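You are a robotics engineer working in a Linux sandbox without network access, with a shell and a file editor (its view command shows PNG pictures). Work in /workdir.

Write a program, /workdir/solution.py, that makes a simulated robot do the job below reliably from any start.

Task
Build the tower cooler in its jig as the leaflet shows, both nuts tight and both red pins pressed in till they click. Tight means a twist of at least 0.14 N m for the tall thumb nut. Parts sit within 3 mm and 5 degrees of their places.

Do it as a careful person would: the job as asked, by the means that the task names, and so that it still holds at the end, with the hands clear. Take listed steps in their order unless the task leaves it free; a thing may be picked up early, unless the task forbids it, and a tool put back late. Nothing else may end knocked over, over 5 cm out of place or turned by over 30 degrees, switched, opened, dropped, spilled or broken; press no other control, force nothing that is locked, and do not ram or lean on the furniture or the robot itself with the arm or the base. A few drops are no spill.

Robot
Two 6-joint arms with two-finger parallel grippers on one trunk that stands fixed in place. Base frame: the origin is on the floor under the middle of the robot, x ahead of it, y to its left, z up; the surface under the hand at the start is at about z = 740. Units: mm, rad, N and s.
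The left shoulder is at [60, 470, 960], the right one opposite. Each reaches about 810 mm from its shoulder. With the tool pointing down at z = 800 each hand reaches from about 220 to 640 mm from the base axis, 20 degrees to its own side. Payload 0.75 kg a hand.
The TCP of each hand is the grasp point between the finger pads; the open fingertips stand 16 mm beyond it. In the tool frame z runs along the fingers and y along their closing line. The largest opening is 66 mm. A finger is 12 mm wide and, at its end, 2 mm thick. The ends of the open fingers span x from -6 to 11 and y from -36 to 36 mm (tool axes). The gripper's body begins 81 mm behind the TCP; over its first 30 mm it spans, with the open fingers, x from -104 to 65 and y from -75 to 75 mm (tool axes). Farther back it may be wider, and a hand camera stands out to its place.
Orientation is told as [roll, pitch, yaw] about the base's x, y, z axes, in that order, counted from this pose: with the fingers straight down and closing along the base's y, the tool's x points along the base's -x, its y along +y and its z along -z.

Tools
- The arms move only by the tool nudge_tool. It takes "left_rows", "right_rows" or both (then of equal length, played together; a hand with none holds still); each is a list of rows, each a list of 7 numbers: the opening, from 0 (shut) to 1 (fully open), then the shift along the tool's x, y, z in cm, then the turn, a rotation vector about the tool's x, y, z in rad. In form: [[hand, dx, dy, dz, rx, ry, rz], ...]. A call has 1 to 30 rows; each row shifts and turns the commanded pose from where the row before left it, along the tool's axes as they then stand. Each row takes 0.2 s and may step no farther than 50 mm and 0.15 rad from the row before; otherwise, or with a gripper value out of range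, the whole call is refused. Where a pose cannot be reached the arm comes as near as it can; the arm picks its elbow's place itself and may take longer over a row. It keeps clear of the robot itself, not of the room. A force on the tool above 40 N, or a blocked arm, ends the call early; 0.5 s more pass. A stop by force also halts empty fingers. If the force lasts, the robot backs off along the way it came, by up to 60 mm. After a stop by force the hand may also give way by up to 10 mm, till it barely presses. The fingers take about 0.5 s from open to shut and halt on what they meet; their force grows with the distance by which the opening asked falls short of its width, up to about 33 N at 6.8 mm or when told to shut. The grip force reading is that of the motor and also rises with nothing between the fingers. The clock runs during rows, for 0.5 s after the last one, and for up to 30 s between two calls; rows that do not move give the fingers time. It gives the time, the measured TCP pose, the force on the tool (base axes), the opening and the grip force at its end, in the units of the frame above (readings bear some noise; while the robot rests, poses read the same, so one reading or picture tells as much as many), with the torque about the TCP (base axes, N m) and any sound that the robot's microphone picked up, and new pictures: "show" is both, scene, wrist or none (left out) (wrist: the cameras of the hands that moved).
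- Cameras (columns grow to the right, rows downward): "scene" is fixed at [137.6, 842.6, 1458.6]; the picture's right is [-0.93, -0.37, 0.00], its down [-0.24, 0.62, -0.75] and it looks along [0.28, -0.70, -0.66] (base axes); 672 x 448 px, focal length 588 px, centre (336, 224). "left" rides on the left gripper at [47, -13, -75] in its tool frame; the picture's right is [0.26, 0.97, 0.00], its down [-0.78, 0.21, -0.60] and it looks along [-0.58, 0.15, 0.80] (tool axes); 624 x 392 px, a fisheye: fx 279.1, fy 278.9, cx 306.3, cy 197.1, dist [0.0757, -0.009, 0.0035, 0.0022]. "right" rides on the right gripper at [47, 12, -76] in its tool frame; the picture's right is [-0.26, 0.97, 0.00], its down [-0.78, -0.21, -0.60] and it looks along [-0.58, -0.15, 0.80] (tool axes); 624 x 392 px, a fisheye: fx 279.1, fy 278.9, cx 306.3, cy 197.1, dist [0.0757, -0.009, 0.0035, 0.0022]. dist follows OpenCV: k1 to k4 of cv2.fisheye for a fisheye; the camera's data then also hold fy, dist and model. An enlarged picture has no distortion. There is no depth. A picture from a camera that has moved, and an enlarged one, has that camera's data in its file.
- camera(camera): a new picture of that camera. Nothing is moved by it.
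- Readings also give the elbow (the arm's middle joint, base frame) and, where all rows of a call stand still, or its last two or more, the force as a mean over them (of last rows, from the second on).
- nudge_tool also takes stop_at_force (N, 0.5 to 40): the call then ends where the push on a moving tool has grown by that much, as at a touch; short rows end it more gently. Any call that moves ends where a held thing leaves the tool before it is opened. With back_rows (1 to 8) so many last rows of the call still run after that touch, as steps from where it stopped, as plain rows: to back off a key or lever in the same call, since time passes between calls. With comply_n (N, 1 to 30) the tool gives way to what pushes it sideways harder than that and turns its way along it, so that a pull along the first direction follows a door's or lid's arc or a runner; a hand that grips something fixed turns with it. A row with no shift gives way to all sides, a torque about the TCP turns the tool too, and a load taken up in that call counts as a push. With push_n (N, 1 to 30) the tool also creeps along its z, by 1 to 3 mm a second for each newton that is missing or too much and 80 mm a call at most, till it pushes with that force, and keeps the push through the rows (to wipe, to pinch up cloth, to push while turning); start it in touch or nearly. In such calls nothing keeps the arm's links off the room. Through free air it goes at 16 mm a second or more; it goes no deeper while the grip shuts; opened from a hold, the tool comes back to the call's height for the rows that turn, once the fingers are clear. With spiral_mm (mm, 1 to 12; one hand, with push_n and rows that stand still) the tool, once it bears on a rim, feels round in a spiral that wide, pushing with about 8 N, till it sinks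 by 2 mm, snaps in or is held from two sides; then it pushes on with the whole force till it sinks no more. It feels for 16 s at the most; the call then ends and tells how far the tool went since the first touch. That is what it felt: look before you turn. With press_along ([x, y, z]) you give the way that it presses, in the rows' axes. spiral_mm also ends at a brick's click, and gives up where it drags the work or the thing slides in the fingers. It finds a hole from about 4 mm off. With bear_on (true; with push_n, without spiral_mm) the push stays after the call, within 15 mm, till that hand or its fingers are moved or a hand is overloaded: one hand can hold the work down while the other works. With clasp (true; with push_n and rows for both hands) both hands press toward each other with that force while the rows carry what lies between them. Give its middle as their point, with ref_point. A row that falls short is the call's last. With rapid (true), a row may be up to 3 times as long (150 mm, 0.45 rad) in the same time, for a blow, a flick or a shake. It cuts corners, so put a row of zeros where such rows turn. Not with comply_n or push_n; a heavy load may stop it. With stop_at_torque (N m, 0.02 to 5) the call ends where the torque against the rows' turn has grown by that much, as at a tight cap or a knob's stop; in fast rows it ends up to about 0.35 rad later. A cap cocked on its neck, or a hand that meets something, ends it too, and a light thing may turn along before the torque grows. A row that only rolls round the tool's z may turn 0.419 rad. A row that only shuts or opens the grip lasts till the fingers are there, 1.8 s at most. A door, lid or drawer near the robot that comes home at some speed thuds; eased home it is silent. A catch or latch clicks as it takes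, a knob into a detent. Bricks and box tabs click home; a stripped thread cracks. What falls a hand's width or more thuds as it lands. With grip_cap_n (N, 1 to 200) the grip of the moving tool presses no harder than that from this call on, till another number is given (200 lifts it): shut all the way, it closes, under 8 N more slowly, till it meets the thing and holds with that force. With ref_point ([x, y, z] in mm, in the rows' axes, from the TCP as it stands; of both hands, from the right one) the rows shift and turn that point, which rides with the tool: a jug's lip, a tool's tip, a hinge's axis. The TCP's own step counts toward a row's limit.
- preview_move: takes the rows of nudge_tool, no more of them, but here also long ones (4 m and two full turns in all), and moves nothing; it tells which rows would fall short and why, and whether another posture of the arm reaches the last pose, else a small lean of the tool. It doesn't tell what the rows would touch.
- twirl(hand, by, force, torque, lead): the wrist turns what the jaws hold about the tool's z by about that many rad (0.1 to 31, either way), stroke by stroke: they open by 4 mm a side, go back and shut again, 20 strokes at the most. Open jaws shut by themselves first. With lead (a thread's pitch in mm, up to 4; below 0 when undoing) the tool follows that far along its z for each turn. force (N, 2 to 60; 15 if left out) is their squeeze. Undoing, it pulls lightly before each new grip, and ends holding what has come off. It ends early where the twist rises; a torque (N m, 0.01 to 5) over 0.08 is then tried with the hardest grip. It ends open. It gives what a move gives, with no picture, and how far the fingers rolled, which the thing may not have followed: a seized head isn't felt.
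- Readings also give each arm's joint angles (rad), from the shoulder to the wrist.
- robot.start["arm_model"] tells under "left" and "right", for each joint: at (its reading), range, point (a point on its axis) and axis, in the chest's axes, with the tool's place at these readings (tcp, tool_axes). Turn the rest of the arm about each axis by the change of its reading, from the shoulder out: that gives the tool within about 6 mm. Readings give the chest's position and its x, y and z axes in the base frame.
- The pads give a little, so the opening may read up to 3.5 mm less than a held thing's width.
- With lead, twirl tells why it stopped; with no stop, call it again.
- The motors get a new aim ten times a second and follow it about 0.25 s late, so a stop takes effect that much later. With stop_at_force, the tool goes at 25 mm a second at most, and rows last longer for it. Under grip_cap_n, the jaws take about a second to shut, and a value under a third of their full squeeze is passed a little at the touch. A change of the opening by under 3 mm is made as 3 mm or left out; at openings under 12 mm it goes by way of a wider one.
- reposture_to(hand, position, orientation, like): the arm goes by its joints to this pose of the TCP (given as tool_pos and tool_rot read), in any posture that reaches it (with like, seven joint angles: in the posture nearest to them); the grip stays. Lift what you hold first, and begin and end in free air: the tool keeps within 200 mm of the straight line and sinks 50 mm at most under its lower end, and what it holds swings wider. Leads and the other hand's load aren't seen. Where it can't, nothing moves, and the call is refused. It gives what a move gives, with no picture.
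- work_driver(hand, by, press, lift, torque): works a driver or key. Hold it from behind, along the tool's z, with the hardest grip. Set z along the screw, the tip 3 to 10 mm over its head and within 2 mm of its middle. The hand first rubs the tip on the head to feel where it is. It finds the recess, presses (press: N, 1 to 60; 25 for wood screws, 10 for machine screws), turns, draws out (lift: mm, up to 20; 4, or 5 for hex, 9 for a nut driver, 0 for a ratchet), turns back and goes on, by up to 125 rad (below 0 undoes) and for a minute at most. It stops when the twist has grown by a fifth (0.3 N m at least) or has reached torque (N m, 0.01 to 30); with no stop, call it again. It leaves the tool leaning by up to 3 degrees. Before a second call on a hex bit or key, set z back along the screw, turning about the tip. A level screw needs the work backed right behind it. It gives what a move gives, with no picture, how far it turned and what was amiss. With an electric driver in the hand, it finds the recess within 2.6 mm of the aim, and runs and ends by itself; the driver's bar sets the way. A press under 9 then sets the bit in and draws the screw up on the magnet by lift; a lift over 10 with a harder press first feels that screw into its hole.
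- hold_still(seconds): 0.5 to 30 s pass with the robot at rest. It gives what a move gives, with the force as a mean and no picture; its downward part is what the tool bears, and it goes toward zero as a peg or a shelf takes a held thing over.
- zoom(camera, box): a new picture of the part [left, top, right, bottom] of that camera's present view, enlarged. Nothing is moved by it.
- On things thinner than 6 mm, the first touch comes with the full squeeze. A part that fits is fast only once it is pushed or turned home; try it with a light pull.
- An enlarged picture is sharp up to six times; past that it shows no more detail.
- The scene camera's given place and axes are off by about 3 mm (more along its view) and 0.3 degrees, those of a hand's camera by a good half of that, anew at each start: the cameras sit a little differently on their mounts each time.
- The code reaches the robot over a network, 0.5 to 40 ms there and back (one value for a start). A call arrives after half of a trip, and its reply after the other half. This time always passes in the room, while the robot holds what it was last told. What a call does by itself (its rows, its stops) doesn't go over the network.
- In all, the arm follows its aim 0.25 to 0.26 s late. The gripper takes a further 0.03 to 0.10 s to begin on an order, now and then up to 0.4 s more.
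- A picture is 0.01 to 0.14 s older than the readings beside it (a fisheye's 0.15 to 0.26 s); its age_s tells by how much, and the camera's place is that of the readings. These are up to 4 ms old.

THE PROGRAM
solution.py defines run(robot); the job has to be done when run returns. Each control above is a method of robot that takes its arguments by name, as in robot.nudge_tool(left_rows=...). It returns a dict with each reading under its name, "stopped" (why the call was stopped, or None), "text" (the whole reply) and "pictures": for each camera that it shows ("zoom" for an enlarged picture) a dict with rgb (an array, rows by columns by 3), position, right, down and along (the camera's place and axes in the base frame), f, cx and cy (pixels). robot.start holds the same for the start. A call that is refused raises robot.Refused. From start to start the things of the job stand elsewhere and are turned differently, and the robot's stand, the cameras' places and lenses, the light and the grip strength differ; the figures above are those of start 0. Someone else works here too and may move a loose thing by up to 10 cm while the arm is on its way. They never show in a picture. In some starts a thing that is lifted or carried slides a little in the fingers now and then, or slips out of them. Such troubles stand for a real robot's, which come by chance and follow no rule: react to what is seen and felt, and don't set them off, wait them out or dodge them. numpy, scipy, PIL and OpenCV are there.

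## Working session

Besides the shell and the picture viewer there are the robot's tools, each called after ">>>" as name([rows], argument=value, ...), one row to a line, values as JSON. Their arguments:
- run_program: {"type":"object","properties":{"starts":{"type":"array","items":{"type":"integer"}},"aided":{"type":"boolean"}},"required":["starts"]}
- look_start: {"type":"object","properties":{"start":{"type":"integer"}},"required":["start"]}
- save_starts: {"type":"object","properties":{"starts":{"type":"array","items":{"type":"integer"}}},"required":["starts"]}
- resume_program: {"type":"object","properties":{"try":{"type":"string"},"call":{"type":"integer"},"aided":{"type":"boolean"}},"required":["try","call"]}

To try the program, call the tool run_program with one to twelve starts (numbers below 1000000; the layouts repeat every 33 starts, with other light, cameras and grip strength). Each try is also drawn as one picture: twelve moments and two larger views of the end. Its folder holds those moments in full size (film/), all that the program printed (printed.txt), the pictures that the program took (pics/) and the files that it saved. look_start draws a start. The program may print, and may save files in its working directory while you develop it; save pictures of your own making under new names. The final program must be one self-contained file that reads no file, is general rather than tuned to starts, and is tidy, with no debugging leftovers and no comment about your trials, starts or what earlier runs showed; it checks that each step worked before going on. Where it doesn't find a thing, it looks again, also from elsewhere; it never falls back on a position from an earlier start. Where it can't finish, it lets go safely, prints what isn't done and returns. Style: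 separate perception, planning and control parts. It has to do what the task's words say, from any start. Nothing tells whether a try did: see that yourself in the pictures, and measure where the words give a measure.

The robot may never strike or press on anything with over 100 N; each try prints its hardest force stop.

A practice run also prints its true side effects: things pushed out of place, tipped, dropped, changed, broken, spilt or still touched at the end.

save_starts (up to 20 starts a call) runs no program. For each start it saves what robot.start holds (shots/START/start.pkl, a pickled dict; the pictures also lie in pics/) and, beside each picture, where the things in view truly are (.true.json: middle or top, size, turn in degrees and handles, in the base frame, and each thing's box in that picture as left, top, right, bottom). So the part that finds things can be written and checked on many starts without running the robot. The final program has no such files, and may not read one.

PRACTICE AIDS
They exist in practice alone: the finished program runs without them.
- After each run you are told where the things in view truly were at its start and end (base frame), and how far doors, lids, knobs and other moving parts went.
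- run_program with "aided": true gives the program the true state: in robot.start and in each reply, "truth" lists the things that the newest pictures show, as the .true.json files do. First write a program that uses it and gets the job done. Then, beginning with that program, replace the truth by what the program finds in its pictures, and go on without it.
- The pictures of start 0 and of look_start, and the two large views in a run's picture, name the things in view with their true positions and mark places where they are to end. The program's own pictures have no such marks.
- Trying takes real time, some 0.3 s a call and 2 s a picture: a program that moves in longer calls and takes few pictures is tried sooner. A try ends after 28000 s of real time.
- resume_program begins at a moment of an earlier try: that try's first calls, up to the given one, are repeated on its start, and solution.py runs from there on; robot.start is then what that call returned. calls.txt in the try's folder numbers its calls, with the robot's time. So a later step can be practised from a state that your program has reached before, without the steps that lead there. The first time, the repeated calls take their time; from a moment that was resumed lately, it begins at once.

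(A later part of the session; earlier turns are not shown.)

```bash
cd /workdir; cat src/f_plan.py
```

```text
# =====================================================================================
# Planning: room, viewpoints, routes and grips
# =====================================================================================

class Mishap(Exception):
    """A step went otherwise than planned; it may work when tried again."""


ROLLS = np.array([pose(rot_z(a)) for a in rad(np.arange(0, 360, 5))])
TRUNK = Shape().box((0, 181), 600, (TABLE, 845)).box((0, 140), (380, 560), (845, 960)).box((0, 140), (-560, -380), (845, 960)).done(50)
HAND_CLOUD = palm_shape().add(FINGERS[0], shift(y=FULL_OPENING / 2)).add(FINGERS[1], shift(y=-FULL_OPENING / 2)).done(16).cloud


def lean_of(T):
    return np.arccos(np.clip(-T[..., 2, 2], -1, 1))


class Room:
    """The space that the things leave free as they stand now, above the given floor."""

    def __init__(self, world, apart=(), floor=TABLE, spare=2.0, more=()):
        self.clouds = [carry(thing.where(), thing.shape.cloud) for thing in world.things
                       if thing not in apart and not isinstance(thing.parent, Hand)] + list(more)
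        self.lows, self.highs = (np.reshape([limit(cloud, 0) for cloud in self.clouds], (-1, 3)) for limit in (np.min, np.max))
        self.floor, self.spare = floor, spare

    def distance(self, shape, W, limit, floor_spare=0.0):
        corners = carry(W, shape.corners)
        low, high = corners.min(0), corners.max(0)
        least = min(limit, low[2] - self.floor + floor_spare)
        for index in np.flatnonzero((self.lows < high + limit).all(1) & (self.highs > low - limit).all(1)):
            cloud = self.clouds[index]
            cloud = cloud[((cloud > low - limit) & (cloud < high + limit)).all(1)]
            if len(cloud) and least > -3:
                least = min(least, shape.distance(carry(inv(W), cloud), max(least, 0.1)))
        return least

    def clearance(self, chain, q, opening, limit=8.0, load=None):
        """The room round the arm; the farther a link is from the fingers, the more it needs."""
        forearm, T, _, _ = chain.links(q)
        bodies = [(shape, T @ U, 0.0, 3.0) for shape, U in fingers_at(opening)]
        bodies += [(PALM, T, self.spare, 0.0), (FOREARM, forearm, 10.0, 0.0)]
        limit = TRUNK.distance(carry(chain.pose(q - chain.offset.value), HAND_CLOUD), limit + 2) - 2
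        if load is not None:
            bodies.append((load.shape, T @ load.T, 0.0, 0.0))
            limit = TRUNK.distance(carry(T @ load.T, load.shape.corners), limit)
        for shape, W, spare, floor_spare in bodies:
            limit = min(limit, self.distance(shape, W, limit + spare, floor_spare) - spare)
            if limit < -2:
                break
        return limit


def steepness(way):
    """The cost of looking at something from this way, when a view from straight above is best."""
    return (np.arccos(min(way[2], 1)) / 0.4) ** 2


def viewpoint(room, hand, point, distance, unlike=(), dislike=steepness):
    """Joint angles at which the camera looks at the point from a way that is liked, otherwise than from the given tool poses."""
    chain, eye, slant = hand.chain, hand.mount.T[:3, 3], rad(14)
    back = np.arctan2(*(chain.shoulder - point)[1::-1])
    ways = [(0.0, 0.0)] + list(itertools.product(rad([14, 27, 40, 52]), back + rad([0, 45, -45, 100, -100, 180])))
    turns = np.array([rot_z(side) @ rot_y(tilt) @ rot_z(roll) @ POINTING_DOWN @ rot_y(slant)
                      for tilt, side in ways for roll in rad(24) * np.arange(15)])
    poses = np.array([pose(R, point - R @ (eye + distance * rot_y(-slant)[:, 2])) for R in turns])
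    angles, rays = chain.joints(poses), turns @ rot_y(-slant)[:, 2]
    cost = chain.strain(poses) + np.repeat([dislike(-ray) for ray in rays[::15]], 15)
    cost += 0.4 * np.abs(angles - hand.joints()).max(1)
    for T in unlike:
        cost += 3 * np.exp(np.einsum("ijk,jk->i", turns, T[:3, :3]) - 3)
        cost += 2 * np.exp(-(np.linalg.norm(rays - T[:3, :3] @ rot_y(-slant)[:, 2], axis=1) / 0.25) ** 2)
    for index in np.argsort(cost)[:60]:
        if np.isfinite(cost[index]) and room.clearance(chain, angles[index], FULL_OPENING, 25) > 20:
            return angles[index]
    return None


def between(chain, a, b, pitch=12.0):
    """Joint angles from a to b, b included, in small steps of the tool."""
    travel = norm(chain.pose(a)[:3, 3] - chain.pose(b)[:3, 3]) + 150 * np.abs(b - a).max()
    return list(np.linspace(a, b, int(travel / pitch) + 2)[1:])


def straight(chain, A, B, pitch=5.0):
    """Joint angles along the tool's straight line from A to B, B included."""
    change = gap(A, B)
    count = int((norm(change[:3]) + 150 * norm(change[3:])) / pitch) + 1
    return list(chain.joints(np.array([A @ step(change * t) for t in np.arange(1, count + 1) / count]), 602))


def route(room, hand, start, end, opening):
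    """The lowest way between two postures that keeps clear of everything."""
    chain = hand.chain
    A, B = chain.pose(start), chain.pose(end)
    if norm(A[:3, 3] - B[:3, 3]) < 1 and np.abs(start - end).max() < 0.01:
        return [end]
    roomy = 14.0
    ends = [room.clearance(chain, q, opening, roomy, hand.load) for q in (start, end)]

    def free(path, widening):
        tools = np.array([chain.pose(q)[:3, 3] for q in [start] + path])
        run = np.cumsum(np.linalg.norm(np.diff(tools, axis=0), axis=1) + 60 * np.abs(np.diff([start] + path, axis=0)).max(1))
        need = np.minimum(roomy, np.minimum(ends[0] + widening * run, ends[1] + widening * (run[-1] - run)) - 1.5)
        need = np.maximum(need, min(*ends, 3.5) - 1.5)
        order = np.argsort(np.arange(len(path)) * 0.618 % 1)
        return all(room.clearance(chain, path[i], opening, max(need[i], 0) + 0.5, hand.load) >= need[i] for i in order)

    def rise(T, level, backwards):
        way = -T[:3, 2] if backwards else UP
        return shift(*(way * max(level - T[2, 3], 0) / max(way[2], 0.5))) @ T

    lowest = min(A[2, 3], B[2, 3])
    levels = lowest + np.array([0, 25, 55, 90, 130, 175, 230, 300])
    for widening, level, backwards in itertools.product((0.08, 0.02, -0.03), levels, (False, True)):
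        up, down = (straight(chain, T, rise(T, level, backwards), 10) for T in (A, B))
        path = up + between(chain, up[-1], down[-1]) + down[-2::-1] + [end]
        if free(path, widening):
            return path
    raise Mishap(f"no free way for the {hand.name} hand")


class Holds:
    """What it costs one hand to hold a kind of part at each of some poses, by each of its grips.

    The tool has to get to the given heights over the pose and `back` behind it. Reach is
    weighed at once; room is checked only for the holds that come into question.
    Grips that are given have been taken already, and make do with less room."""

    def __init__(self, room, hand, kind, poses, heights, back, gap_mm, lean_weight, grips=None):
        self.room, self.hand, self.heights, self.back, self.gap = room, hand, heights, back, gap_mm
        self.grips, self.need = (kind.grips, 0.8) if grips is None else (grips, -0.7)
        self.parts = np.array(poses)[:, None] @ kind.twins
        self.tools = self.parts[:, None] @ np.array([grip.T for grip in self.grips])[:, None]
        lean = lean_of(self.tools)
        self.cost = np.where(lean < rad(80), lean_weight * lean ** 2, np.inf)
        for cost, tools in zip(self.cost, self.tools):
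            able = np.isfinite(cost)
            cost[able] += np.max([hand.chain.strain(T) for T in self.stations(tools[able])], axis=0)
        for T in hand.shunned:
            near = np.linalg.norm(self.tools[..., :3, 3] - T[:3, 3], axis=-1) < 70
            self.cost += 6 * near * np.exp(4 * (np.einsum("...jk,jk", self.tools[..., :3, :3], T[:3, :3]) - 3))
        self.checked = np.zeros(self.cost.shape, bool)

    def stations(self, T):
        return [shift(z=h) @ T for h in self.heights] + ([T @ shift(z=-self.back)] if self.back else [])

    def best(self):
        """The least cost for each pose and grip."""
        return self.cost.min(2)

    def cheapest(self, extra=0.0):
        """The index of the best hold, with an extra cost for each pose; None if there is none."""
        while True:
            costs = self.best() + np.reshape(extra, (-1, 1))
            place, grip = np.unravel_index(costs.argmin(), costs.shape)
            if not np.isfinite(costs.min()):
                return None
            if self.confirm(place, grip):
                return self.choice(place, grip)

    def choice(self, place, grip):
        return place, grip, int(self.cost[place, grip].argmin())

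    def confirm(self, place, grip):
        """Whether the best twin's cost already counts its room; if not, it does from now on."""
        index, chain = self.choice(place, grip), self.hand.chain
        if self.checked[index]:
            return True
        room, width = 5.0, self.grips[grip].width
        tool, wide = self.tools[index], min(width + 2 * self.gap, FULL_OPENING)
        on_the_way = [(tool @ shift(z=-back), wide) for back in np.arange(14, self.back, 14)]
        for T, opening in [*itertools.product(self.stations(tool), (wide, width - 2)), *on_the_way]:
            room = min(room, self.room.clearance(chain, chain.joints(T), opening, room)) if room > self.need else room
        self.cost[index] += ((5 - room) / 2.5) ** 2 if room > self.need else np.inf
        self.checked[index] = True
        return False


class Transfer:
    """One hand's move of a part from one of the `take` poses to one of the `put` poses, in one grip."""

    def __init__(self, take, put):
        self.take, self.put, self.hand = take, put, take.hand
        self.liking = np.array([grip.cost for grip in take.grips])

    def costs(self):
        """The cost for each pair of poses and each grip."""
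        return self.take.best()[:, None] + self.put.best()[None] + self.liking

    def confirm(self, source, target, grip):
        return self.take.confirm(source, grip) and self.put.confirm(target, grip)

    def plan(self, source, target, grip, cost):
        index, part, chosen = self.take.choice(source, grip), self.take.parts[source, 0], self.take.grips[grip]
        return Move(self.hand, Grip(inv(part) @ self.take.tools[index], chosen.width, chosen.cost), self.put.parts[target, 0], cost)


class Move:
    """Which hand takes a part in which grip, and where it puts it."""

    def __init__(self, hand, grip, target, cost):
        self.hand, self.grip, self.target, self.cost = hand, grip, target, cost


def cheapest(*stages):
    """The first move of the best chain, or None. A stage holds each hand's transfer, and ends where the next begins."""
    while True:
        costs, onward = [np.array([transfer.costs() for transfer in stage]) for stage in stages], [np.zeros(1)]
        for cost in costs[::-1]:
            onward.insert(0, (cost.min((0, 3)) + onward[0]).min(1))
        if not np.isfinite(onward[0][0]):
            return None
        source, chain = 0, []
        for stage, cost, rest in zip(stages, costs, onward[1:]):
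            total = cost[:, source] + rest[:, None]
            which, target, grip = np.unravel_index(total.argmin(), total.shape)
            chain.append((stage[which], source, target, grip))
            source = target
        if all(transfer.confirm(*index) for transfer, *index in chain):
            return chain[0][0].plan(*chain[0][1:], float(onward[0][0]))


class Planner:
    """Chooses how to get a part to its seat."""

    BACK_OFF, PICK_GAP, RELEASE_GAP = 55.0, 5.0, 3.0

    def __init__(self, world, table):
        self.world, self.table = world, table

    def taking(self, room, hand, kind, poses, lift=30.0):
        return Holds(room, hand, kind, poses, (0, lift), self.BACK_OFF, self.PICK_GAP, 2.0)

    def seating(self, room, hand, seat, target, grips=None):
        heights = seat.short, (seat.short + seat.entry) / 2, seat.entry + 25
        return Holds(room, hand, seat.kind, [target], heights, 0, self.RELEASE_GAP, 4.0, grips)

    def laying(self, room, hand, kind, poses, grips=None):
        return Holds(room, hand, kind, poses, (0, 30), 0, self.PICK_GAP, 2.0, grips)

    def free_spots(self, room, kind, near):
        """Yield points on the table that may have room for the kind, the nearest and roomiest first."""
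        table, taken = self.table, np.ones(self.table.SIZE, np.uint8)
        for cloud in room.clouds:
            taken[table.cells(cloud)] = 0
        free = cv2.distanceTransform(cv2.erode(taken, np.ones((3, 3))), cv2.DIST_L2, 5) * table.CELL + table.CELL
        free = np.minimum(free, table.inland - 10)
        cost = np.linalg.norm(table.points[..., :2] - near[:2], axis=2) + 3 * np.maximum(kind.shape.radius + 30 - free, 0)
        cost[free < kind.shape.radius / 2 + 12] = np.inf
        while np.isfinite(cost.min()):
            spot = table.points[np.unravel_index(cost.argmin(), cost.shape)]
            cost[np.linalg.norm(table.points - spot, axis=2) < 45] = np.inf
            yield spot

    def resting_poses(self, room, thing, near):
        """Where the thing could wait: a pipe in the rack, other parts at free spots, turned every way."""
        kind, poses = thing.kind, []
        if kind is PIPE:
            slots = [self.world.all(RACK)[0].T @ shift(x, 0, 4.5) for x in RACK_PLACES]
            others = [pipe.where()[:3, 3] for pipe in self.world.all(PIPE) if pipe is not thing]
            return [W for W in slots if all(norm(other - W[:3, 3]) > 15 for other in others)]
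        rests = kind.rests[:2 if kind is NUT or thing.where()[2, 2] < -0.7 else 1]
        rests = rests + [UPRIGHT] * (kind is PIN and isinstance(thing.parent, Hand))
        for spot, rest in ((spot, rest) for spot in self.free_spots(room, kind, near) for rest in rests):
            middle = carry(rest, kind.shape.middle) * (1, 1, 0)
            yaws = rad(np.arange(0, 360 / (len(kind.twins) if rest[2, 2] > 0.99 else 1), 22.5))
            turned = [pose(rot_z(yaw), spot - rot_z(yaw) @ middle) @ rest for yaw in yaws]
            poses += [W for W in turned if room.distance(kind.shape, W, 9, 20) > 8 and self.table.carries(carry(W, kind.shape.corners))]
            if len(poses) > 80:
                break
        return poses

    def rescue(self, thing, seat, earlier):
        """If the thing can be taken now, but not once the earlier seats are filled, a move to where it can be."""
        world = self.world
        tower = [carry(world.all(JIG)[0].T @ other.home, other.kind.shape.cloud) for other in earlier]
        later = Room(world, [other for other in world.things if other.kind in PARTS], more=tower)
        if any(self.taking(later, hand, thing.kind, [thing.where()]).cheapest() for hand in world.hands):
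            return None
        return self.moves(thing, seat, tower)[1]()

    def huddle(self, thing, shove):
        """The thing and, with `shove`, the loose parts that lie against it, which the fingers may push aside."""
        cloud = carry(thing.where(), thing.shape.cloud)
        return [thing] + [other for other in self.world.things if shove and other.parent is None and other.kind in PARTS
                          and other.shape.distance(carry(inv(other.T), cloud), 12) < 12]

    def drag(self, thing, shove):
        """For a thing that no grip reaches: a hand, its pose with the fingertips on the thing, and a shift along the table."""
        world, W, apart = self.world, thing.where(), self.huddle(thing, shove)
        room, best = Room(world, apart, floor=TABLE - 5), (np.inf, None)
        for hand in world.hands:
            home = np.arctan2(*(hand.chain.shoulder - thing.middle())[1::-1])
            pulls = []
            for way in home + rad(np.arange(-90, 91, 15)):
                ray = (rot_z(way)[:, 0] * length for length in range(10, 161, 10))
                pulls += list(itertools.takewhile(lambda pull: room.distance(thing.shape, shift(*pull) @ W, 4) > 2, ray))[2:]
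            if not pulls:
                continue
            holds = self.taking(Room(world, apart), hand, thing.kind, [shift(*pull) @ W for pull in pulls])
            effort = np.linalg.norm(pulls, axis=1) / 30
            left = 20 + np.linalg.norm(thing.middle() + pulls - hand.chain.shoulder, axis=1) / 10
            hold = holds.cheapest(effort)
            for cost, pull in [(holds.cost[hold], pulls[hold[0]])] if hold else [(left.min(), pulls[left.argmin()])]:
                T = best_poke(Room(world, apart), hand, thing.top_spots(), (30 * UP, 0 * UP, pull / 2, pull), 52)[1]
                if T is not None and cost < best[0]:
                    best = cost, (hand, T, pull)
        return best[1]

    def moves(self, thing, seat, tower=(), shove=False):
        """The best direct move of the thing to its seat, and a function for the best first move of a relay.

        `tower` holds the clouds of what will have been built between the relay's two moves."""
        world, kind = self.world, thing.kind
        room, later = Room(world, [thing]), Room(world, [thing], more=tower)
        about = Room(world, self.huddle(thing, shove))
        takes = [self.taking(about, hand, kind, [thing.where()], 45.0 if thing.parent else 30.0) for hand in world.hands]
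        seats = [self.seating(later, hand, seat, world.all(JIG)[0].T @ seat.T) for hand in world.hands]

        def by_relay():
            reaching = [take.hand for take in takes if np.isfinite(take.cost).any()]
            near = np.array([310.0, 0]) if len(reaching) != 1 else np.array([310.0, -40.0 * reaching[0].chain.side])
            poses = self.resting_poses(room, thing, near)
            if not poses:
                return None
            lays = [self.laying(room, hand, kind, poses) for hand in world.hands]
            retakes = [self.taking(later, hand, kind, poses) for hand in world.hands]
            first, second, last = (list(map(Transfer, *ends)) for ends in ((takes, lays), (retakes, lays), (retakes, seats)))
            return cheapest(first, last) or cheapest(first, second, last)

        return cheapest(list(map(Transfer, takes, seats))), by_relay

    def choose(self, things, seat, shove=False):
        """One of the things, its next move (None if no grip reaches it), and whether that leads straight to the seat."""
        options = [(thing, *self.moves(thing, seat, shove=shove)) for thing in things]
        options.sort(key=lambda option: option[1].cost if option[1] else np.inf)
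        first, direct, _ = options[0]
        if direct is None or direct.cost > 9:
            for thing, _, by_relay in options:
                move = by_relay()
                if move and (direct is None or move.cost + 3 < direct.cost):
                    return thing, move, False
        return (first, direct, True) if direct or shove else self.choose(things, seat, True)


def rolls_about(room, chain, axis, need):
    """The longest run of free tool poses that roll about the axis with the closing line nearly level."""
    tools = axis @ ROLLS
    angles, best = chain.joints(tools), []
    able = np.isfinite(chain.strain(tools)) & (np.abs(tools[:, 2, 1]) < np.sin(rad(10)))
    free = [ok and room.clearance(chain, q, NUT_HEAD + 5, 4) > need for ok, q in zip(able, angles)]
    for first in np.flatnonzero(free):
        run, after = [first], (first + 1) % len(ROLLS)
        while len(run) < 34 and free[after] and (angles[after, 5] - angles[run[-1], 5]) * chain.side > 0:
            run, after = run + [after], (after + 1) % len(ROLLS)
        best = max(best, run, key=len)
    return tools[best]


def best_stroke(world, nut, foot):
    """The hand and the tool's poses for a long roll that turns the nut, with as little lean as reach allows.

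    A deep grip well within reach is tried first, then ever tighter ones."""
    room, best = Room(world, [nut], spare=-1.5), (0.0, None, None)
    for height, reach, need, enough in ((25.5, 580, 2, 11), (29.5, 587, 2, 4), (29.5, 587, 1, 3), (30, 593, 1, 3), (31, 597, -0.5, 0)):
        for hand, side in itertools.product(world.hands, rad(np.arange(0, 360, 6))):
            axes = np.array([pose(rot_z(side) @ rot_y(lean) @ POINTING_DOWN, foot + height * UP) for lean in rad(np.arange(40))])
            axes = axes @ shift(z=4 - FINGER_TIP)
            within = np.flatnonzero(hand.chain.span(axes) < reach)
            if len(within) and (within[0] or not side):
                tools = rolls_about(room, hand.chain, axes[within[0]], need)
                merit = min(len(tools) - 1, 24) * (1 - 1.5 * lean_of(axes[within[0]]) ** 2 - 0.003 * within[0])
                if merit > best[0]:
                    best = merit, hand, tools
        if best[0] > enough:
            break
    debug("stroke", height, reach, need, best[0])
    return best[1:]


def best_poke(room, hand, points, shifts, most_lean):
    """The cost and the tool's pose with which the fingertips' lowest edge best bears on one of the points, with room for the shifts."""
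    ways = itertools.product(rad(np.arange(0, most_lean + 1, 4)), rad(np.arange(0, 360, 15)), rad(np.arange(0, 360, 45)))
    turns = np.array([pose(rot_z(side) @ rot_y(lean) @ POINTING_DOWN @ rot_z(roll)) for lean, side, roll in ways])
    edges = np.c_[-np.tanh(turns[:, 2, :2] / 0.12) * (4.5, POKING_OPENING / 2 + 1), np.full(len(turns), FINGER_TIP)]
    turns[:, :3, 3] = -np.einsum("ijk,ik->ij", turns[:, :3, :3], edges)
    tools = np.concatenate([shift(*point) @ turns for point in points])
    cost = 6 * lean_of(tools) ** 2 + 12 * tools[:, 2, 1] ** 2 + np.max([hand.chain.strain(shift(*by) @ tools) for by in shifts], axis=0)
    for index in np.argsort(cost)[:min(600, np.isfinite(cost).sum())]:
        if all(room.clearance(hand.chain, hand.chain.joints(shift(*by) @ tools[index]), POKING_OPENING, 4) > 3 for by in shifts[::-1]):
            return cost[index], tools[index]
    return np.inf, None
```

```bash
cd /workdir; cat src/g_arm.py src/h_scout.py
```

```text
# =====================================================================================
# Control: moving one arm and taking its pictures
# =====================================================================================

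class Arm:
    """Drives one hand by rows.

    A soft joint trails its command by an amount that hangs on the way it last moved, its
    `heading`. That amount is added to every command; `trim` learns what the model lacks."""

    STIFFNESS = np.array([100.0, 550, 450, 25, 70, 25])
    LEARNING = np.array([0.55, 0.35, 0.45, 0.5, 0.45, 0.5])

    def __init__(self, robot, world, hand):
        self.robot, self.world, self.hand, self.chain, self.name = robot, world, hand, hand.chain, hand.name
        self.opening, self.reply = FULL_OPENING, robot.start
        self.goal = self.turning_point = self.command = hand.reading
        self.heading, self.trim = np.ones(6), np.zeros((2, 6))
        self.parked, self.gripped, self.clicks = False, None, 0

    def take(self, reply):
        self.reply = reply
        self.clicks += any(sound in str(reply.get("heard")) for sound in ("snap", "click"))
        for hand in self.world.hands:
            hand.read(reply)
        self.world.moved(self.hand, self.hand.reading)
        return reply

    def holds(self):
        """Whether the shut fingers still stand as far apart as when they gripped."""
        return self.opening == 0 and self.gripped is not None and self.hand.width > max(self.gripped - 2.5, 1.5)

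    def band(self, reading):
        """How far the command has to lead each joint to move it back, and to move it ahead."""
        _, T, axes, points = self.chain.links(reading)
        weight = 1.6 + (points[2] - points[1] + T[:3, 3] - points[3]) @ np.cross(axes[1], UP) / 208
        return rad([[-0.12, -weight, -0.6, -0.1, -0.2, -0.15], [0.12, -0.12 * weight, -0.1, 0.1, 0.12, 0.15]]) + self.trim

    def trailing(self, reading):
        back, ahead = self.band(reading)
        return np.where(self.heading > 0, ahead, back)

    def command_for(self, reading):
        """The command that brings the joints on from the last goal to these readings."""
        travel = (reading - self.turning_point) * self.heading
        self.heading = np.where(travel < -rad(0.06), -self.heading, self.heading)
        self.turning_point = np.where((travel > 0) | (travel < -rad(0.06)), reading, self.turning_point)
        self.trim *= np.exp(-np.abs(reading - self.goal) * (3, 0.7, 1.5, 3, 3, 3))
        self.goal = reading
        return reading + self.trailing(reading)

    def reposture(self, reading):
        """Go by the joints to these readings; that also makes the commanded pose known again."""
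        command = self.command_for(reading)
        T = self.chain.pose(command)
        turn = Rotation.from_matrix(T[:3, :3] @ POINTING_DOWN).as_euler("xyz")
        self.take(self.robot.reposture_to(hand=self.name, position=T[:3, 3].tolist(), orientation=turn.tolist(),
                                          like=np.insert(command, 2, 0).tolist()))
        self.command = command

    def rows_to(self, commands):
        """Rows through the commands, split where a step would be too long."""
        rows, aim = [], self.chain.pose(self.command)
        for self.command in commands:
            start, end = aim, self.chain.pose(self.command)
            change = gap(start, end)
            longest = 0.148 if np.abs(change[:5]).max() > 1e-9 else 0.4
            parts = int(max(norm(change[:3]) / 49, norm(change[3:]) / longest)) + 1
            for part in range(1, parts + 1):
                row, aim = gap(aim, start @ step(change * part / parts)), start @ step(change * part / parts)
                rows.append([self.opening / FULL_OPENING, *(row[:3] / 10).tolist(), *row[3:].tolist()])
        return rows

    def play(self, rows, **options):
        """Play the rows. A stop that the options do not ask for, a pose out of reach or a lost load is a mishap."""
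        load = self.hand.load if self.holds() else None
        for first in range(0, len(rows), 30):
            reply = self.take(self.robot.nudge_tool(**{self.name + "_rows": rows[first:first + 30]}, **options))
            debug_arm(self)
            stop = reply["stopped"] or ("out of reach" if "out of reach" in reply["text"] else "")
            if stop or "push_n" in options:
                self.trim[:] = 0
                self.reposture(self.hand.reading)
            if load and (not self.holds() or "left the tool" in stop):
                self.gripped = None
                raise Mishap(f"the {load.kind} slipped out of the {self.name} hand")
            if stop and not ("stop_at_torque" in options and ("torque" in stop or "left the tool" in stop)):
                raise Mishap(f"the {self.name} arm was stopped: {stop}")
        return reply

    def send(self, commands):
        return self.play(self.rows_to(commands))

    def follow(self, path, speed=200.0, rest=0):
        """Move along true joint angles at this speed (mm/s), more slowly near both ends."""
        self.parked = False
        path = np.array([self.goal] + [q - self.hand.error() for q in path])
        tools = [self.chain.pose(q) for q in path]
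        steps = [gap(A, B) for A, B in zip(tools, tools[1:])]
        run = np.r_[0, np.cumsum([max(norm(s[:3]), 300 * norm(s[3:])) + 1e-6 for s in steps])]
        pace = np.minimum(0.2 * speed, 14 + 0.6 * np.minimum(run, run[-1] - run))
        time = np.r_[0, np.cumsum(np.diff(run) * 2 / (pace[1:] + pace[:-1]))]
        marks = np.linspace(0, time[-1], int(time[-1] + 0.8) + 1 + (time[-1] < 0.2))[1:]
        commands = [self.command_for(np.array([np.interp(mark, time, joint) for joint in path.T])) for mark in marks]
        return self.send(commands + commands[-1:] * rest)

    def planned(self):
        """The true joint angles that the arm was last sent to."""
        return self.goal + self.hand.error()

    def line(self, T, speed=100.0, rest=0):
        return self.follow(straight(self.chain, self.chain.pose(self.planned()), T), speed, rest)

    def travel(self, room, q, rest=1):
        opening = self.hand.width if self.hand.load else max(self.opening, self.hand.width)
        return self.follow(route(room, self.hand, self.planned(), q, opening), 200.0, rest)

    def force(self):
        return np.array(self.reply[self.name + "_force"])

    def ease(self, T, learn=True):
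        """One short step to T, making up for part of what the last one fell short by; gives the upward force."""
        if learn:
            self.trim[(self.heading > 0).astype(int), np.arange(6)] += self.LEARNING * (self.goal - self.hand.reading)
        self.send([self.command_for(self.chain.joints(T) - self.hand.error())])
        debug("  eased", self.hand.where()[:3, 3] - T[:3, 3], self.force()[2])
        return self.force()[2]

    def press(self, poses, forces):
        """Go through poses that the tool is about at, and push with these forces (base axes)."""
        commands = []
        for T, force in zip(poses, forces):
            self.goal = self.turning_point = self.chain.joints(T) - self.hand.error()
            torques = self.chain.slopes(self.goal)[:3].T @ (force @ T[:3, :3]) / 1000
            commands.append(self.goal + self.trailing(self.goal) + torques / self.STIFFNESS)
        return self.send(commands)

    def set_opening(self, opening, rows=1):
        self.opening, self.gripped = float(np.clip(opening, 0, FULL_OPENING)), None
        self.send([self.command] * rows)
        self.gripped = self.hand.width

    def poise(self, T):
        """Tell each joint the middle of its friction at T, where rolling and gripping do not make it creep."""
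        self.goal = self.turning_point = self.chain.joints(T) - self.hand.error()
        self.trim[:] = 0
        self.poised, self.drift = self.goal + self.band(self.goal).mean(0), np.zeros(6)

    def centre(self, T):
        """While poised, let the joints with little friction make up for part of the miss; gives that miss."""
        now, light = self.hand.where(), [0, 2, 3, 4]
        miss = carry(inv(now), carry(T, (0, 0, FINGER_TIP))) - (0, 0, FINGER_TIP)
        slopes = (adjoint(shift(z=-FINGER_TIP)) @ self.chain.slopes(self.hand.joints()))[:3, light]
        self.drift[light] = np.clip(self.drift[light] + 0.4 * np.linalg.pinv(slopes) @ miss, -rad(2), rad(2))
        debug("  centre", miss, np.degrees(self.drift), np.degrees(self.hand.reading - self.command))
        return norm(miss)

    def roll(self, opening, angle, **options):
        """While poised, set the opening and then roll to this angle; gives the reply."""
        aim = self.poised + self.drift + (0, 0, 0, 0, 0, self.chain.side * angle)
        start = np.r_[aim[:5], self.command[5]]
        rows = self.rows_to([start]) if (start != self.command).any() else []
        if opening != self.opening:
            self.opening = opening
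            rows += self.rows_to([start])
        self.goal = self.turning_point = np.r_[self.goal[:5], aim[5]]
        parts = int(abs(aim[5] - start[5]) / 0.22) + 1 if options else 1
        return self.play(rows + self.rows_to(np.linspace(start, aim, parts + 1)[1:]), **options)

    def twist(self):
        """The torque against a clockwise roll."""
        return -float(np.array(self.reply[self.name + "_torque"]) @ read_pose(self.reply, self.name)[:3, 2])

    def wipe(self, pull, push):
        """Keep pushing down with this force while the tool is shifted."""
        start, count = self.hand.where(), int(norm(pull) / 7) + 1
        commands = [self.command_for(self.chain.joints(shift(*(pull * k / count)) @ start) - self.hand.error()) for k in range(count + 1)]
        down = -UP @ self.chain.pose(self.command)[:3, :3]
        self.play(self.rows_to(commands[:1] * 4 + commands), push_n=push, press_along=down.tolist())

    def look(self, point, radius):
        """An enlarged picture of what lies within the radius of the point."""
        hand, lens = self.hand, self.hand.lens
        seen = carry(inv(hand.where() @ hand.mount.T), point)
        depth = max(seen[2], 0.4 * norm(seen))
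        half = float(np.clip(radius * norm(seen) / depth ** 2, 0.17, 0.9))
        rays = np.clip(seen[:2] / depth, half - 2, 2 - half) + half * np.array([[-1, 0], [1, 0], [0, -0.3], [0, 0.3]])
        K = np.array([[lens["f"], 0, lens["cx"]], [0, lens["fy"], lens["cy"]], [0, 0, 1.0]])
        uv = cv2.fisheye.distortPoints(rays[None], K, np.array(lens["dist"], float))[0]
        height, width = lens["rgb"].shape[:2]
        top = float(np.clip(uv[2, 1], 0, height - 12))
        box = [max(uv[0, 0], 0.0), top, min(uv[1, 0], width), np.clip(uv[3, 1], top + 12, height)]
        picture = self.robot.zoom(camera=self.name, box=[float(v) for v in box])["pictures"]["zoom"]
        view = View(picture, None)
        view.hand, view.reading = hand, self.chain.joints(camera_pose(picture) @ inv(hand.given_mount))
        view.screens = [(shape, inv(hand.mount.T) @ T, 2.0) for shape, T in fingers_at(hand.width)]
        hand.reading = view.reading
        self.world.aim_view(view)
        return view


# =====================================================================================
# Control: looking round the table
# =====================================================================================

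class Stuck(Exception):
    """The job cannot be finished."""


class Scout:
    """Moves the cameras about, to calibrate them on the jig and to find what is missing."""

    def __init__(self, world, arms):
        self.world, self.arms, self.table, self.charted = world, arms, TableMap(), False
        self.riddles, self.first_looks = [], {hand: [] for hand in world.hands}

    def room(self, apart=()):
        """Until the table is charted, all that may stand on it is kept clear of."""
        return Room(self.world, apart, TABLE if self.charted else TABLE + 125)

    def park(self, arm):
        side = arm.chain.side
        if not arm.parked:
            arm.opening = FULL_OPENING if arm.hand.width > 40 else arm.opening
            arm.travel(self.room(), arm.chain.joints(pose(rot_z(-side) @ POINTING_DOWN, (260, -470 * side, 1030))), 0)
            arm.parked = True

    def arm_of(self, hand):
        return self.arms[self.world.hands.index(hand)]

    def call(self, hand):
        """The hand's arm, with the other one out of its way."""
        for arm in self.arms:
            if arm.hand is not hand:
                self.park(arm)
        return self.arm_of(hand)

    def visit(self, hand, point, distance, radius, unlike=(), dislike=steepness):
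        """A view of the point from about that far, or None if the hand cannot get one."""
        q = viewpoint(self.room(), hand, point, distance, unlike, dislike)
        if q is None:
            return None
        arm = self.call(hand)
        arm.opening = FULL_OPENING
        arm.travel(self.room(), q)
        return arm.look(point, radius)

    def find_jig(self, hand):
        """Get the jig into a view of this hand, whose errors are not known yet."""
        world, side, earlier = self.world, -hand.chain.side, self.first_looks[hand]
        for x, y in ((450, 0), (420, 60 * side), (480, 200 * side), (400, -120 * side), (500, 0)):
            point = world.all(JIG)[0].middle() if world.all(JIG) else np.array([x, y, TABLE])
            view = self.visit(hand, point, 340 if world.all(JIG) else 430, 170 if world.all(JIG) else 270, earlier)
            if view:
                earlier.append(hand.where())
                finder = Finder(world, view)
                if world.all(JIG) and finder.rejoin(world.all(JIG)[0]):
                    return earlier[-1:]
                if not world.all(JIG):
                    add_missing(world, [finder], [JIG])
                    if world.all(JIG):
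                        return earlier[-1:]
        raise Mishap("the jig was not found")

    def calibrate(self, hand):
        """Look at the jig from several sides, which shows the errors of the joints and of the camera's mount."""
        earlier, good = self.find_jig(hand), 0
        jig = self.world.all(JIG)[0]
        for _ in range(7):
            view = self.visit(hand, jig.middle(), 280, 120, earlier)
            if view and good < 3:
                earlier.append(hand.where())
                good += self.world.observe(view, jig, 0.55).score >= 0.55 or Finder(self.world, view).rejoin(jig)
                debug_view(self.world, view, "calibrate")
            if good == 3:
                return
        self.world.distrust(hand)
        if len(self.world.things) == 1 and hand is self.world.hands[0]:
            self.world.forget(jig)
        raise Mishap(f"the {hand.name} camera could not be calibrated")

    def stations(self, hand):
        """Points on the table from which a hand's half of it is seen."""
        middle, side = self.world.all(JIG)[0].T[:3, 3], -hand.chain.side
        return [middle + (x, side * y, 0) for x, y in ((-110, 130), (130, 130), (130, 400), (-110, 400))]

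    def survey(self):
        world, finders = self.world, []
        for arm in self.arms:
            arm.reposture(arm.hand.reading)
        for hand in world.hands:
            self.calibrate(hand)
            views = [self.visit(hand, point, 390, 240) for point in self.stations(hand)]
            finders += [Finder(world, view) for view in views if view]
        self.chart(finders)
        for finder in finders: debug_view(world, finder.view, "survey")
        for kind in (LEAFLET, RACK, BLOCK, *PARTS):
            if not self.seek(kind, kind.count, thorough=kind not in (LEAFLET, BLOCK)) and kind is RACK:
                raise Stuck("the pipe rack was not found")
        self.charted = True

    def chart(self, finders):
        """Enter in the world what these views show; once work has begun, a part may also have fallen over."""
        world = self.world
        for finder in finders:
            world.aim_view(finder.view)
            self.table.add(finder)
        foot = None if world.all(LEAFLET) else self.table.leaflet()
        if foot is not None:
            world.put(Thing(LEAFLET, foot), foot, on_table(foot, 4, 1))
        add_missing(world, finders, [RACK])
        add_pipes_in_rack(world, finders)
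        add_missing(world, finders, [BLOCK, *(kind for kind in PARTS if self.charted or kind is not PIPE)], self.charted)
        sort_plates(world, finders)
        self.riddles = [finder.view.on_level(uv.mean(0), TABLE + 8) for finder in finders
                        for uv, area in finder.blobs(finder.explained()) if area > 150]

    def scan(self, view):
        """Check the loose things that the view shows, drop those that are gone, and add the missing."""
        world, finder = self.world, Finder(self.world, view)
        for thing in [thing for thing in world.things if thing.parent is None and thing.kind in (BLOCK, *PARTS)]:
            if finder.bareness(thing.shape, thing.T, thing) is not None:
                world.loosen(thing, on_table(thing.T, 2, 2, 0))
                fit = world.observe(view, thing, 0.45)
                if fit.score < 0.45 and (finder.bareness(thing.shape, thing.T, thing) or 0) > 0.45:
                    debug("gone", thing.kind, thing.T[:3, 3])
                    world.forget(thing)
        self.chart([finder])
        debug_view(world, view, "scan")

    def nearest_hand(self, point):
        return min(self.world.hands, key=lambda hand: norm(hand.chain.shoulder - point))

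    def seek(self, kind, count, near=None, thorough=True):
        """Look till that many things of the kind are known, near a point first, then everywhere; gives whether they are."""
        world, riddles = self.world, []
        for point in self.riddles:
            if self.table.carries(point) and all(norm(point - other) > 90 for other in riddles):
                riddles.append(point)
        everywhere = [(point, 380, 235) for hand in world.hands for point in self.stations(hand)]
        spots = [(near, 300, 185)] * 2 if near is not None else [(point, 300, 150) for point in riddles[:6]]
        earlier = {}
        for point, distance, radius in spots + (everywhere * 2 if thorough else everywhere[1::4]):
            if len(world.all(kind)) >= count:
                break
            hand, before = self.nearest_hand(point), earlier.setdefault(tuple(point), [])
            view = self.visit(hand, point, distance, radius, before or [hand.where()])
            if view:
                before.append(hand.where())
                self.scan(view)
        return len(world.all(kind)) >= count

    def find_again(self, thing):
        """Drop what is known of the thing, and look for it from its last place on."""
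        if thing in self.world.things:
            self.world.forget(thing)
        self.seek(thing.kind, len(self.world.all(thing.kind)) + 1, thing.middle() * (1, 1, 0) + TABLE * UP)
```

```bash
cd /workdir; cat src/i_handle.py src/j_fasten.py
```

```text
# =====================================================================================
# Control: taking, moving and seating parts
# =====================================================================================

class Misplaced(Mishap):
    """A thing is not where it was thought to be."""

    def __init__(self, thing):
        super().__init__(f"the {thing.kind} is not where it was")
        self.thing = thing


class Handler:
    def __init__(self, scout, planner, tower):
        self.scout, self.planner, self.tower, self.world, self.jig = scout, planner, tower, scout.world, tower.jig

    def see_closely(self, arm, thing):
        """Measure a thing anew from where the hand is."""
        world, view = self.world, arm.look(thing.middle(), max(thing.shape.radius + 22, 60 * (thing.parent is self.jig)))
        if thing.parent is self.jig:
            self.tower.see(view, thing)
        elif thing.parent:
            world.observe(view, thing.parent)
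        before = thing.where()
        kind, fit = thing.kind, world.match(view, thing) if thing.parent else match_lying(world, view, thing)
        if thing.parent is None and kind.round and Finder(world, view).reconsider(thing, fit):
            raise Mishap(f"the {kind} lies otherwise than it seemed")
        if fit.score >= 0.35:
            world.accept(view, thing, fit)
        debug("pick fit", thing.kind, round(fit.score, 2), fit.samples, show(gap(before, thing.where())))
        debug_view(world, view, "pick")
        if fit.score < 0.35 and thing not in self.tower.parts.values():
            raise Misplaced(thing)
        if kind in PLATES:
            sort_plates(world, [Finder(world, view)])
            if thing.kind is not kind:
                raise Mishap(f"what looked like the {kind} is the {thing.kind}")

    def rise_clear(self, arm, least=20):
        """Go straight up till the hand and its load are free of all things."""
        room, chain, T = Room(self.world, floor=TABLE - 20), arm.chain, arm.chain.pose(arm.planned())
        rise = next((height for height in range(least, 130, 5) if room.clearance(
            chain, chain.joints(shift(z=height) @ T), arm.hand.width, 8, arm.hand.load) > 7), least + 40)
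        arm.line(shift(z=rise) @ T, 60)

    def pick(self, arm, thing, grip):
        world, hand, chain = self.world, arm.hand, arm.chain
        room, T = Room(world, [thing]), thing.where() @ grip.T
        before = chain.joints(T @ shift(z=-Planner.BACK_OFF))
        gap_mm = next((g for g in (8, 6.5) if room.clearance(chain, chain.joints(T), grip.width + 2 * g) > 3), Planner.PICK_GAP)
        opening = min(grip.width + 2 * gap_mm, FULL_OPENING)
        wide_view = grip.width < 20 and thing.parent is None and room.clearance(chain, before, FULL_OPENING) > 7
        arm.opening = FULL_OPENING if wide_view else opening
        arm.travel(Room(world), before)
        self.see_closely(arm, thing)
        T, arm.opening = thing.where() @ grip.T, opening
        hand.shunned.append(T)
        arm.line(T @ shift(z=-28))
        free = min(arm.ease(T @ shift(z=-20)), 4)
        for back in (12, 5, 0, 0, 0, 0):
            if arm.ease(T @ shift(z=-back)) > free + 4.5 or not back and norm((hand.where() - T)[:2, 3]) < 1.5:
                break
        if gap(T, hand.where())[2] < -7:
            arm.line(T @ shift(z=-Planner.BACK_OFF))
            raise Mishap(f"the hand met something on its way to the {thing.kind}")
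        hand.shunned.pop()
        slid = gap(T, hand.where()) * (1, 0, 1, 0, 1, 0)
        arm.set_opening(0)
        debug("gripped", hand.width, arm.reply[arm.name + "_grasp_force"], show(gap(T, hand.where())))
        if not -min(5, grip.width / 3) < hand.width - grip.width < 3:
            arm.set_opening(max(opening, hand.width + 8))
            arm.line(T @ shift(z=-Planner.BACK_OFF))
            raise Misplaced(thing)
        thing.T = inv(grip.T @ step(slid))
        world.put(thing, thing.T, play_in_grip(thing, (1.5, 0.8, 1.5), (1.5, 3, 2)), hand)
        self.rise_clear(arm)

    def hold_for(self, holds):
        """The best of the part's poses for the grip that it is held in, or None."""
        index = holds.cheapest()
        return index and holds.parts[index[0], index[2]]

    def release(self, arm):
        arm.set_opening(arm.hand.width + 2 * Planner.RELEASE_GAP + 2)

    def lay_down(self, arm, thing, poses):
        """Put the held part on the table or into the rack, at the best of these poses."""
        world, hand = self.world, arm.hand
        see_load(world, arm.look(thing.middle(), thing.shape.radius + 20), thing)
        W = self.hold_for(self.planner.laying(Room(world), hand, thing.kind, poses, [Grip(inv(thing.T), hand.width, 0)]))
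        if W is None:
            raise Mishap(f"the {thing.kind} cannot be put down as it is held")
        arm.travel(Room(world), arm.chain.joints(shift(z=45 if thing.kind is PIPE else 25) @ W @ inv(thing.T)), 1)
        rack = world.all(RACK)[0]
        slot = inv(rack.T) @ W
        if thing.kind is PIPE:
            world.observe(arm.look(rack.middle(), 90), rack)
            W = rack.T @ slot
        T = W @ inv(thing.T)
        free = [arm.ease(shift(z=height) @ T) for height in ((40, 35, 28, 21, 14) if thing.kind is PIPE else (15,))][0]
        for height in (7, 1, -3, -6):
            if arm.ease(shift(z=height) @ T, height > 0) > free + 2:
                break
        W = shift(*(thing.where() - W)[:2, 3]) @ W
        self.release(arm)
        world.put(thing, *((slot, 4 * PIPE_IN_SLOT, rack) if thing.kind is PIPE else (W, on_table(W, 2, 3))))
        arm.line(shift(z=30) @ hand.where(), 80, rest=1)

    def touch(self, hand, thing, T):
        """Bring the nearly shut fingertips down on the thing; T is the tool's pose as the thing is thought to lie."""
        arm, on_thing = self.scout.call(hand), inv(thing.where()) @ T
        arm.opening = 30.0
        arm.travel(Room(self.world), arm.chain.joints(shift(z=30) @ T))
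        self.see_closely(arm, thing)
        T, arm.opening = pose(T[:3, :3], (thing.where() @ on_thing)[:3, 3]), POKING_OPENING
        free = np.median([arm.ease(shift(z=height) @ T, height < 14) for height in (20, 14, 9, 5)])
        for height in (2, -1, -4, -7):
            if arm.ease(shift(z=height) @ T, height > 0) > free + 2.5:
                break
        return arm, T

    def drag(self, thing):
        """Draw a thing that no grip reaches nearer, with the fingertips on its top."""
        plan = self.planner.drag(thing, False) or self.planner.drag(thing, True)
        if plan is None:
            raise Stuck(f"the {thing.kind} is out of reach")
        hand, T, pull = plan
        debug("DRAG", thing.kind, thing.middle(), hand.name, pull, np.degrees(lean_of(T)))
        arm, _ = self.touch(hand, thing, T)
        start = hand.where()
        arm.wipe(pull, 4)
        debug("wiped", (hand.where() - start)[:3, 3], arm.force())
        self.world.put(thing, shift(*(hand.where() - start)[:2, 3]) @ thing.T, on_table(thing.T, 5, 10))
        arm.line(shift(z=35) @ hand.where(), 60)
        self.scout.find_again(thing)

    def poke(self, seat, pushes):
        """Push the seat's part down with the fingertips, harder each time, till it clicks."""
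        thing, room = self.tower.parts[seat], Room(self.world, [self.tower.parts[seat]])
        pokes = [(*best_poke(room, hand, thing.top_spots()[:1], (30 * UP, -4 * UP), 36), hand) for hand in self.world.hands]
        _, T, hand = min(pokes, key=lambda poke: poke[0] + 0.3 * self.scout.arm_of(poke[2]).parked)
        if T is None:
            raise Mishap(f"the {thing.kind} cannot be pushed down")
        debug("poke", hand.name, np.degrees(lean_of(T)))
        arm, T = self.touch(hand, thing, T)
        for push in pushes:
            if not arm.clicks:
                T[2, 3] = hand.where()[2, 3]
                arm.press([T] * 3, [-push * UP] * 3)
                debug("pushed", push, hand.where()[:3, 3] - thing.top_spots()[0], arm.force(), arm.clicks)
        arm.line(shift(z=35) @ T, 60)
        arm.set_opening(30)

    def line_up(self, arm, thing, seat):
        """Bring the held part over its seat and measure both; gives the twin of the seat's pose that it faces."""
        world, hand, chain = self.world, arm.hand, arm.chain
        W = self.hold_for(self.planner.seating(Room(world), hand, seat, self.jig.T @ seat.T, [Grip(inv(thing.T), hand.width, 0)]))
        if W is None:
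            hand.shunned += [self.jig.T @ seat.T @ twin @ inv(thing.T) for twin in thing.kind.twins if not thing.kind.round]
            raise Mishap(f"the {thing.kind} cannot be seated as it is held")
        target = inv(self.jig.T) @ W
        T = self.jig.T @ shift(seat.aside, 0, seat.entry + 28) @ target @ inv(thing.T)
        if thing.kind in PLATES:
            beside = shift(*(-40 * unit(T[:3, 0] * (1, 1, 0)))) @ T
            T = beside if np.isfinite(chain.strain(beside)) else T
        arm.travel(Room(world), chain.joints(T))
        self.measure(arm, thing, seat)
        return target

    def measure(self, arm, thing, seat):
        """Measure the held part and the tower in one picture; gives how far the seat's mouth is off its place."""
        seat_middle = carry(self.jig.T @ seat.T, (0, 0, seat.entry / 2))
        view = arm.look((thing.middle() + seat_middle) / 2, max(thing.shape.radius + 15, 60))
        see_load(self.world, view, thing)
        self.tower.see(view)
        bias = self.tower.bias(view, seat)
        debug_view(self.world, view, "over")
        return bias

    def insert(self, arm, thing, seat, target, wider):
        """Lower the held part into its seat till it meets something or may be let go; gives whether it is in."""
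        def tool(height, x=0.0, y=0.0, yaw=0.0):
            return self.jig.T @ shift(x, y, height) @ target @ pose(rot_z(yaw)) @ inv(thing.T)

        def offset():
            found = (inv(self.jig.T) @ thing.where() - target)[:3, 3]
            debug("  at", found, np.degrees(gap(self.jig.T @ target, thing.where())[3:]), arm.force(), arm.hand.width)
            return found

        def rub(height, size, push):
            turn = np.linspace(0, 4 * np.pi, 13)
            ways = np.c_[np.cos(turn), np.sin(turn), rad(0.5) * np.sin(1.5 * turn)] * size * np.abs(np.sin(turn / 4))[:, None] ** 0.5
            arm.press([tool(height, *way) for way in ways], [np.r_[0.2 * way[:2], -push] for way in ways])
            debug("rubbed", size)

        chain, room = arm.chain, Room(self.world)
        lowest = next((h for h in np.arange(0, seat.short, 2.0)
                       if room.clearance(chain, chain.joints(tool(h)), arm.hand.width + 8, 3) > 1.5), seat.short)
        arm.line(tool(seat.entry + 23), 80)
        free = [arm.ease(tool(seat.entry + 17)), arm.ease(tool(seat.entry + 12))]
        target = shift(*self.measure(arm, thing, seat)) @ target
        free.append(arm.ease(tool(seat.entry + 8)))
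        for aim in seat.entry + np.array([5, 4, 3.2, 2.4, 1.6]):
            free.append(arm.ease(tool(aim)))
            now = offset()
            if norm(now[:2]) < 0.9 or now[2] < seat.entry + 1.2:
                break
        now, free, rubs, push = now[2], np.median(free), 0, 0.0
        while aim > -9 and now > lowest + (2.2 if push > 2.5 else 1 if lowest else -5):
            aim -= min(4.5 if now > seat.entry - 6 or now < 16 else 8, max(now - lowest, 3))
            push = arm.ease(tool(aim), push < 1.5) - free
            now = before = offset()[2]
            if push > 3 and now > lowest + 2.2 or now - aim > 12:
                if rubs < 2:
                    rubs += 1
                    rub(now, 1 + rubs + wider, 2 + rubs)
                    now, push = offset()[2], arm.force()[2] - free
                    aim = now - max(push, 1.5)
                if now > before - 1 and rubs == 2:
                    break
        if not -3.5 < now - lowest < min(3.5, 0.55 * seat.entry):
            return False
        if thing.kind.round:
            self.measure(arm, thing, seat)
        return norm(offset()[:2]) < 4.5

    def seat_part(self, arm, thing, seat):
        target = self.line_up(arm, thing, seat)
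        for wider in (0, 0.5, 1):
            if self.insert(arm, thing, seat, target, wider):
                self.release(arm)
                self.tower.enter(seat, thing, target)
                arm.line(shift(z=35) @ arm.hand.where(), 80, rest=1)
                return
            arm.line(self.jig.T @ shift(z=seat.entry + 30) @ target @ inv(thing.T), 60)
        arm.hand.shunned.append(self.jig.T @ target @ inv(thing.T))
        raise Mishap(f"the {thing.kind} would not go into its seat")

    def views_of(self, thing, aslant):
        """Yield views of a thing in the jig: from where the hand is, unless it is to be seen aslant, then from elsewhere."""
        def dislike(way):
            return ((np.arccos(min(way[2], 1)) - (aslant or rad(30))) / 0.25) ** 2 + 12 * self.world.hidden(thing, middle + 200 * way)

        arm, other = sorted(self.scout.arms, key=lambda arm: arm.parked)
        middle, radius, earlier = thing.middle(), max(thing.shape.radius + 20, 70), [arm.hand.where()]
        seen = carry(inv(arm.hand.where() @ arm.hand.mount.T), middle)
        if not aslant and norm(seen) < min(260, 1.6 * seen[2]):
            yield arm.look(middle, radius)
        for hand in (arm.hand, arm.hand, other.hand, other.hand):
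            view = self.scout.visit(hand, middle, 200, radius + 20, earlier, dislike)
            earlier.append(hand.where())
            if view:
                yield view

    def inspect(self, seat, height=0.0, aslant=0.0):
        """Whether the seat's part is this high over its home; to count as elsewhere, it has to show there twice."""
        tower, thing, sightings = self.tower, self.tower.parts[seat], []
        for view in self.views_of(thing, aslant):
            if tower.locate(view, seat, height):
                if tower.sits(seat, height) or any(norm(gap(T, thing.T)[:3]) < 3 for T in sightings):
                    return tower.sits(seat, height)
                sightings.append(thing.T)
        if not sightings:
            raise Misplaced(tower.parts.pop(seat))
        thing.T = sightings[-1]
        return False


# =====================================================================================
# Control: turning the nuts and pressing the pins
# =====================================================================================

BEARING, FREE_RUNNING = 0.15, 0.07
THREAD_PITCH = 1.0


def is_tight(twists):
    """Whether two sweeps have shown the 0.14 N m asked for and the wrist's friction; at first more is tried for."""
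    return len(twists) > 1 and sorted(twists)[-2] >= max(0.17, 0.24 - 0.006 * len(twists))


def wring(arm, nut, T, span):
    """Turn the nut from T: by long strokes till it bears, then by sweeps of a few degrees, in which
    the pads do not creep and the twist (N m) can be read. Gives whether it became tight.

    The pads of a leaning hand rub on a free nut too. That is taken off the twist till the nut must have come down."""
    def squeeze_and_roll(opening, start, end, **options):
        stopped = arm.roll(opening, end, **options)["stopped"]
        debug("wrung", round(nut.to_go, 2), round(np.degrees(end - start)), round(arm.twist(), 3), arm.hand.width, arm.reply[arm.name + "_grasp_force"], arm.force(), bool(stopped))
        if arm.hand.width < NUT_HEAD - 9:
            arm.roll(wide, 0.0)
            raise Mishap("the fingers have missed the nut")
        nut.to_go -= 0 if stopped else THREAD_PITCH * 0.95 * np.cos(lean_of(T)) * (end - start) / (2 * np.pi)
        return BEARING if stopped else arm.twist() - rubbing

    wide, twists, doubt, first = NUT_HEAD + 6, [], 0, nut.to_go
    arm.poise(T)
    for dry in range(8):
        arm.roll(wide, (-1) ** dry * min(span / 2, rad(20)))
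        if arm.centre(T) < 1.5 and dry > 1:
            break
    while not is_tight(twists) and nut.to_go > min(first, 0) - 4.5 and len(twists) < 70:
        rubbing = 0.45 * np.sin(lean_of(T)) * np.clip(nut.to_go + 1.5, 0, 1)
        start = rad((-12, 0, -6)[len(twists) % 3]) if doubt else -span / 2
        arm.roll(wide, start)
        arm.centre(T @ shift(z=1.5 * (len(twists) > 12)))
        if doubt:
            twists.append(max(squeeze_and_roll(0.0, start + angle, start + angle + rad(4)) for angle in rad([0, 4, 8])))
            doubt = 2 if twists[-1] > FREE_RUNNING else doubt - 1
            twists = twists if doubt or nut.to_go < 0.5 else []
        else:
            opening = NUT_HEAD - 4.5 if nut.to_go > first - 1 > 3 else 0.0
            twist = squeeze_and_roll(opening, start, span / 2, stop_at_torque=BEARING + rubbing)
            doubt = int(twist > 0.1 or arm.hand.width < NUT_HEAD - 3 or nut.to_go < -1.2)
    arm.roll(wide, 0.0)
    debug("twists", round(nut.to_go, 2), np.round(twists, 2))
    return is_tight(twists)


def turn_nut(handler, seat):
    """Set the fingers round the nut, turn it till it feels tight, and take them off again."""
    world, jig, nut = handler.world, handler.jig, handler.tower.parts[seat]
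    hand, tools = best_stroke(world, nut, (jig.T @ seat.home)[:3, 3])
    if hand is None:
        raise Stuck("there is no room to turn a nut")
    span = rad(5) * (len(tools) - 1)
    middle, arm = inv(jig.T) @ tools[0] @ pose(rot_z(span / 2)), handler.scout.call(hand)
    debug("screw", hand.name, np.degrees(span), np.degrees(lean_of(middle)))
    arm.opening = NUT_HEAD + 6
    arm.travel(Room(world), arm.chain.joints(jig.T @ middle @ shift(z=-38)))
    handler.see_closely(arm, nut)
    middle = shift(*np.clip((nut.T - nut.home)[:2, 3], -1, 1)) @ middle
    for back in (26, 18, 11, 6, 2, 0):
        arm.ease(jig.T @ middle @ shift(z=-back), back < 18)
    tight = wring(arm, nut, jig.T @ middle, min(span, rad(120)))
    arm.line(hand.where() @ shift(z=-35), 60)
    arm.line(shift(z=10) @ hand.where(), 60, rest=1)
    if not tight:
        raise Mishap("the nut has not become tight")


def screw_down(handler, seat):
    """Tighten the nut that stands on its stud, and see from the side that it has come down."""
    for allowed in (1.3, 2.5, 4.0):
        turn_nut(handler, seat)
        handler.inspect(seat, aslant=rad(48))
        debug("nut height", handler.tower.height(seat))
        if handler.tower.height(seat) < allowed:
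            return
        handler.tower.parts[seat].to_go = handler.tower.height(seat)
    raise Mishap("the nut has not come down")


def press_home(handler, seat):
    """Press the pin that stands in its hole till it clicks, and see that it is down."""
    if not any(arm.clicks for arm in handler.scout.arms):
        handler.poke(seat, (8, 14, 20, 25, 29, 33))
    if not any(arm.clicks for arm in handler.scout.arms):
        raise Mishap("the pin has not clicked")
    if not handler.inspect(seat) and handler.tower.height(seat) > 4.5:
        raise Mishap("the pin has not gone down")
```

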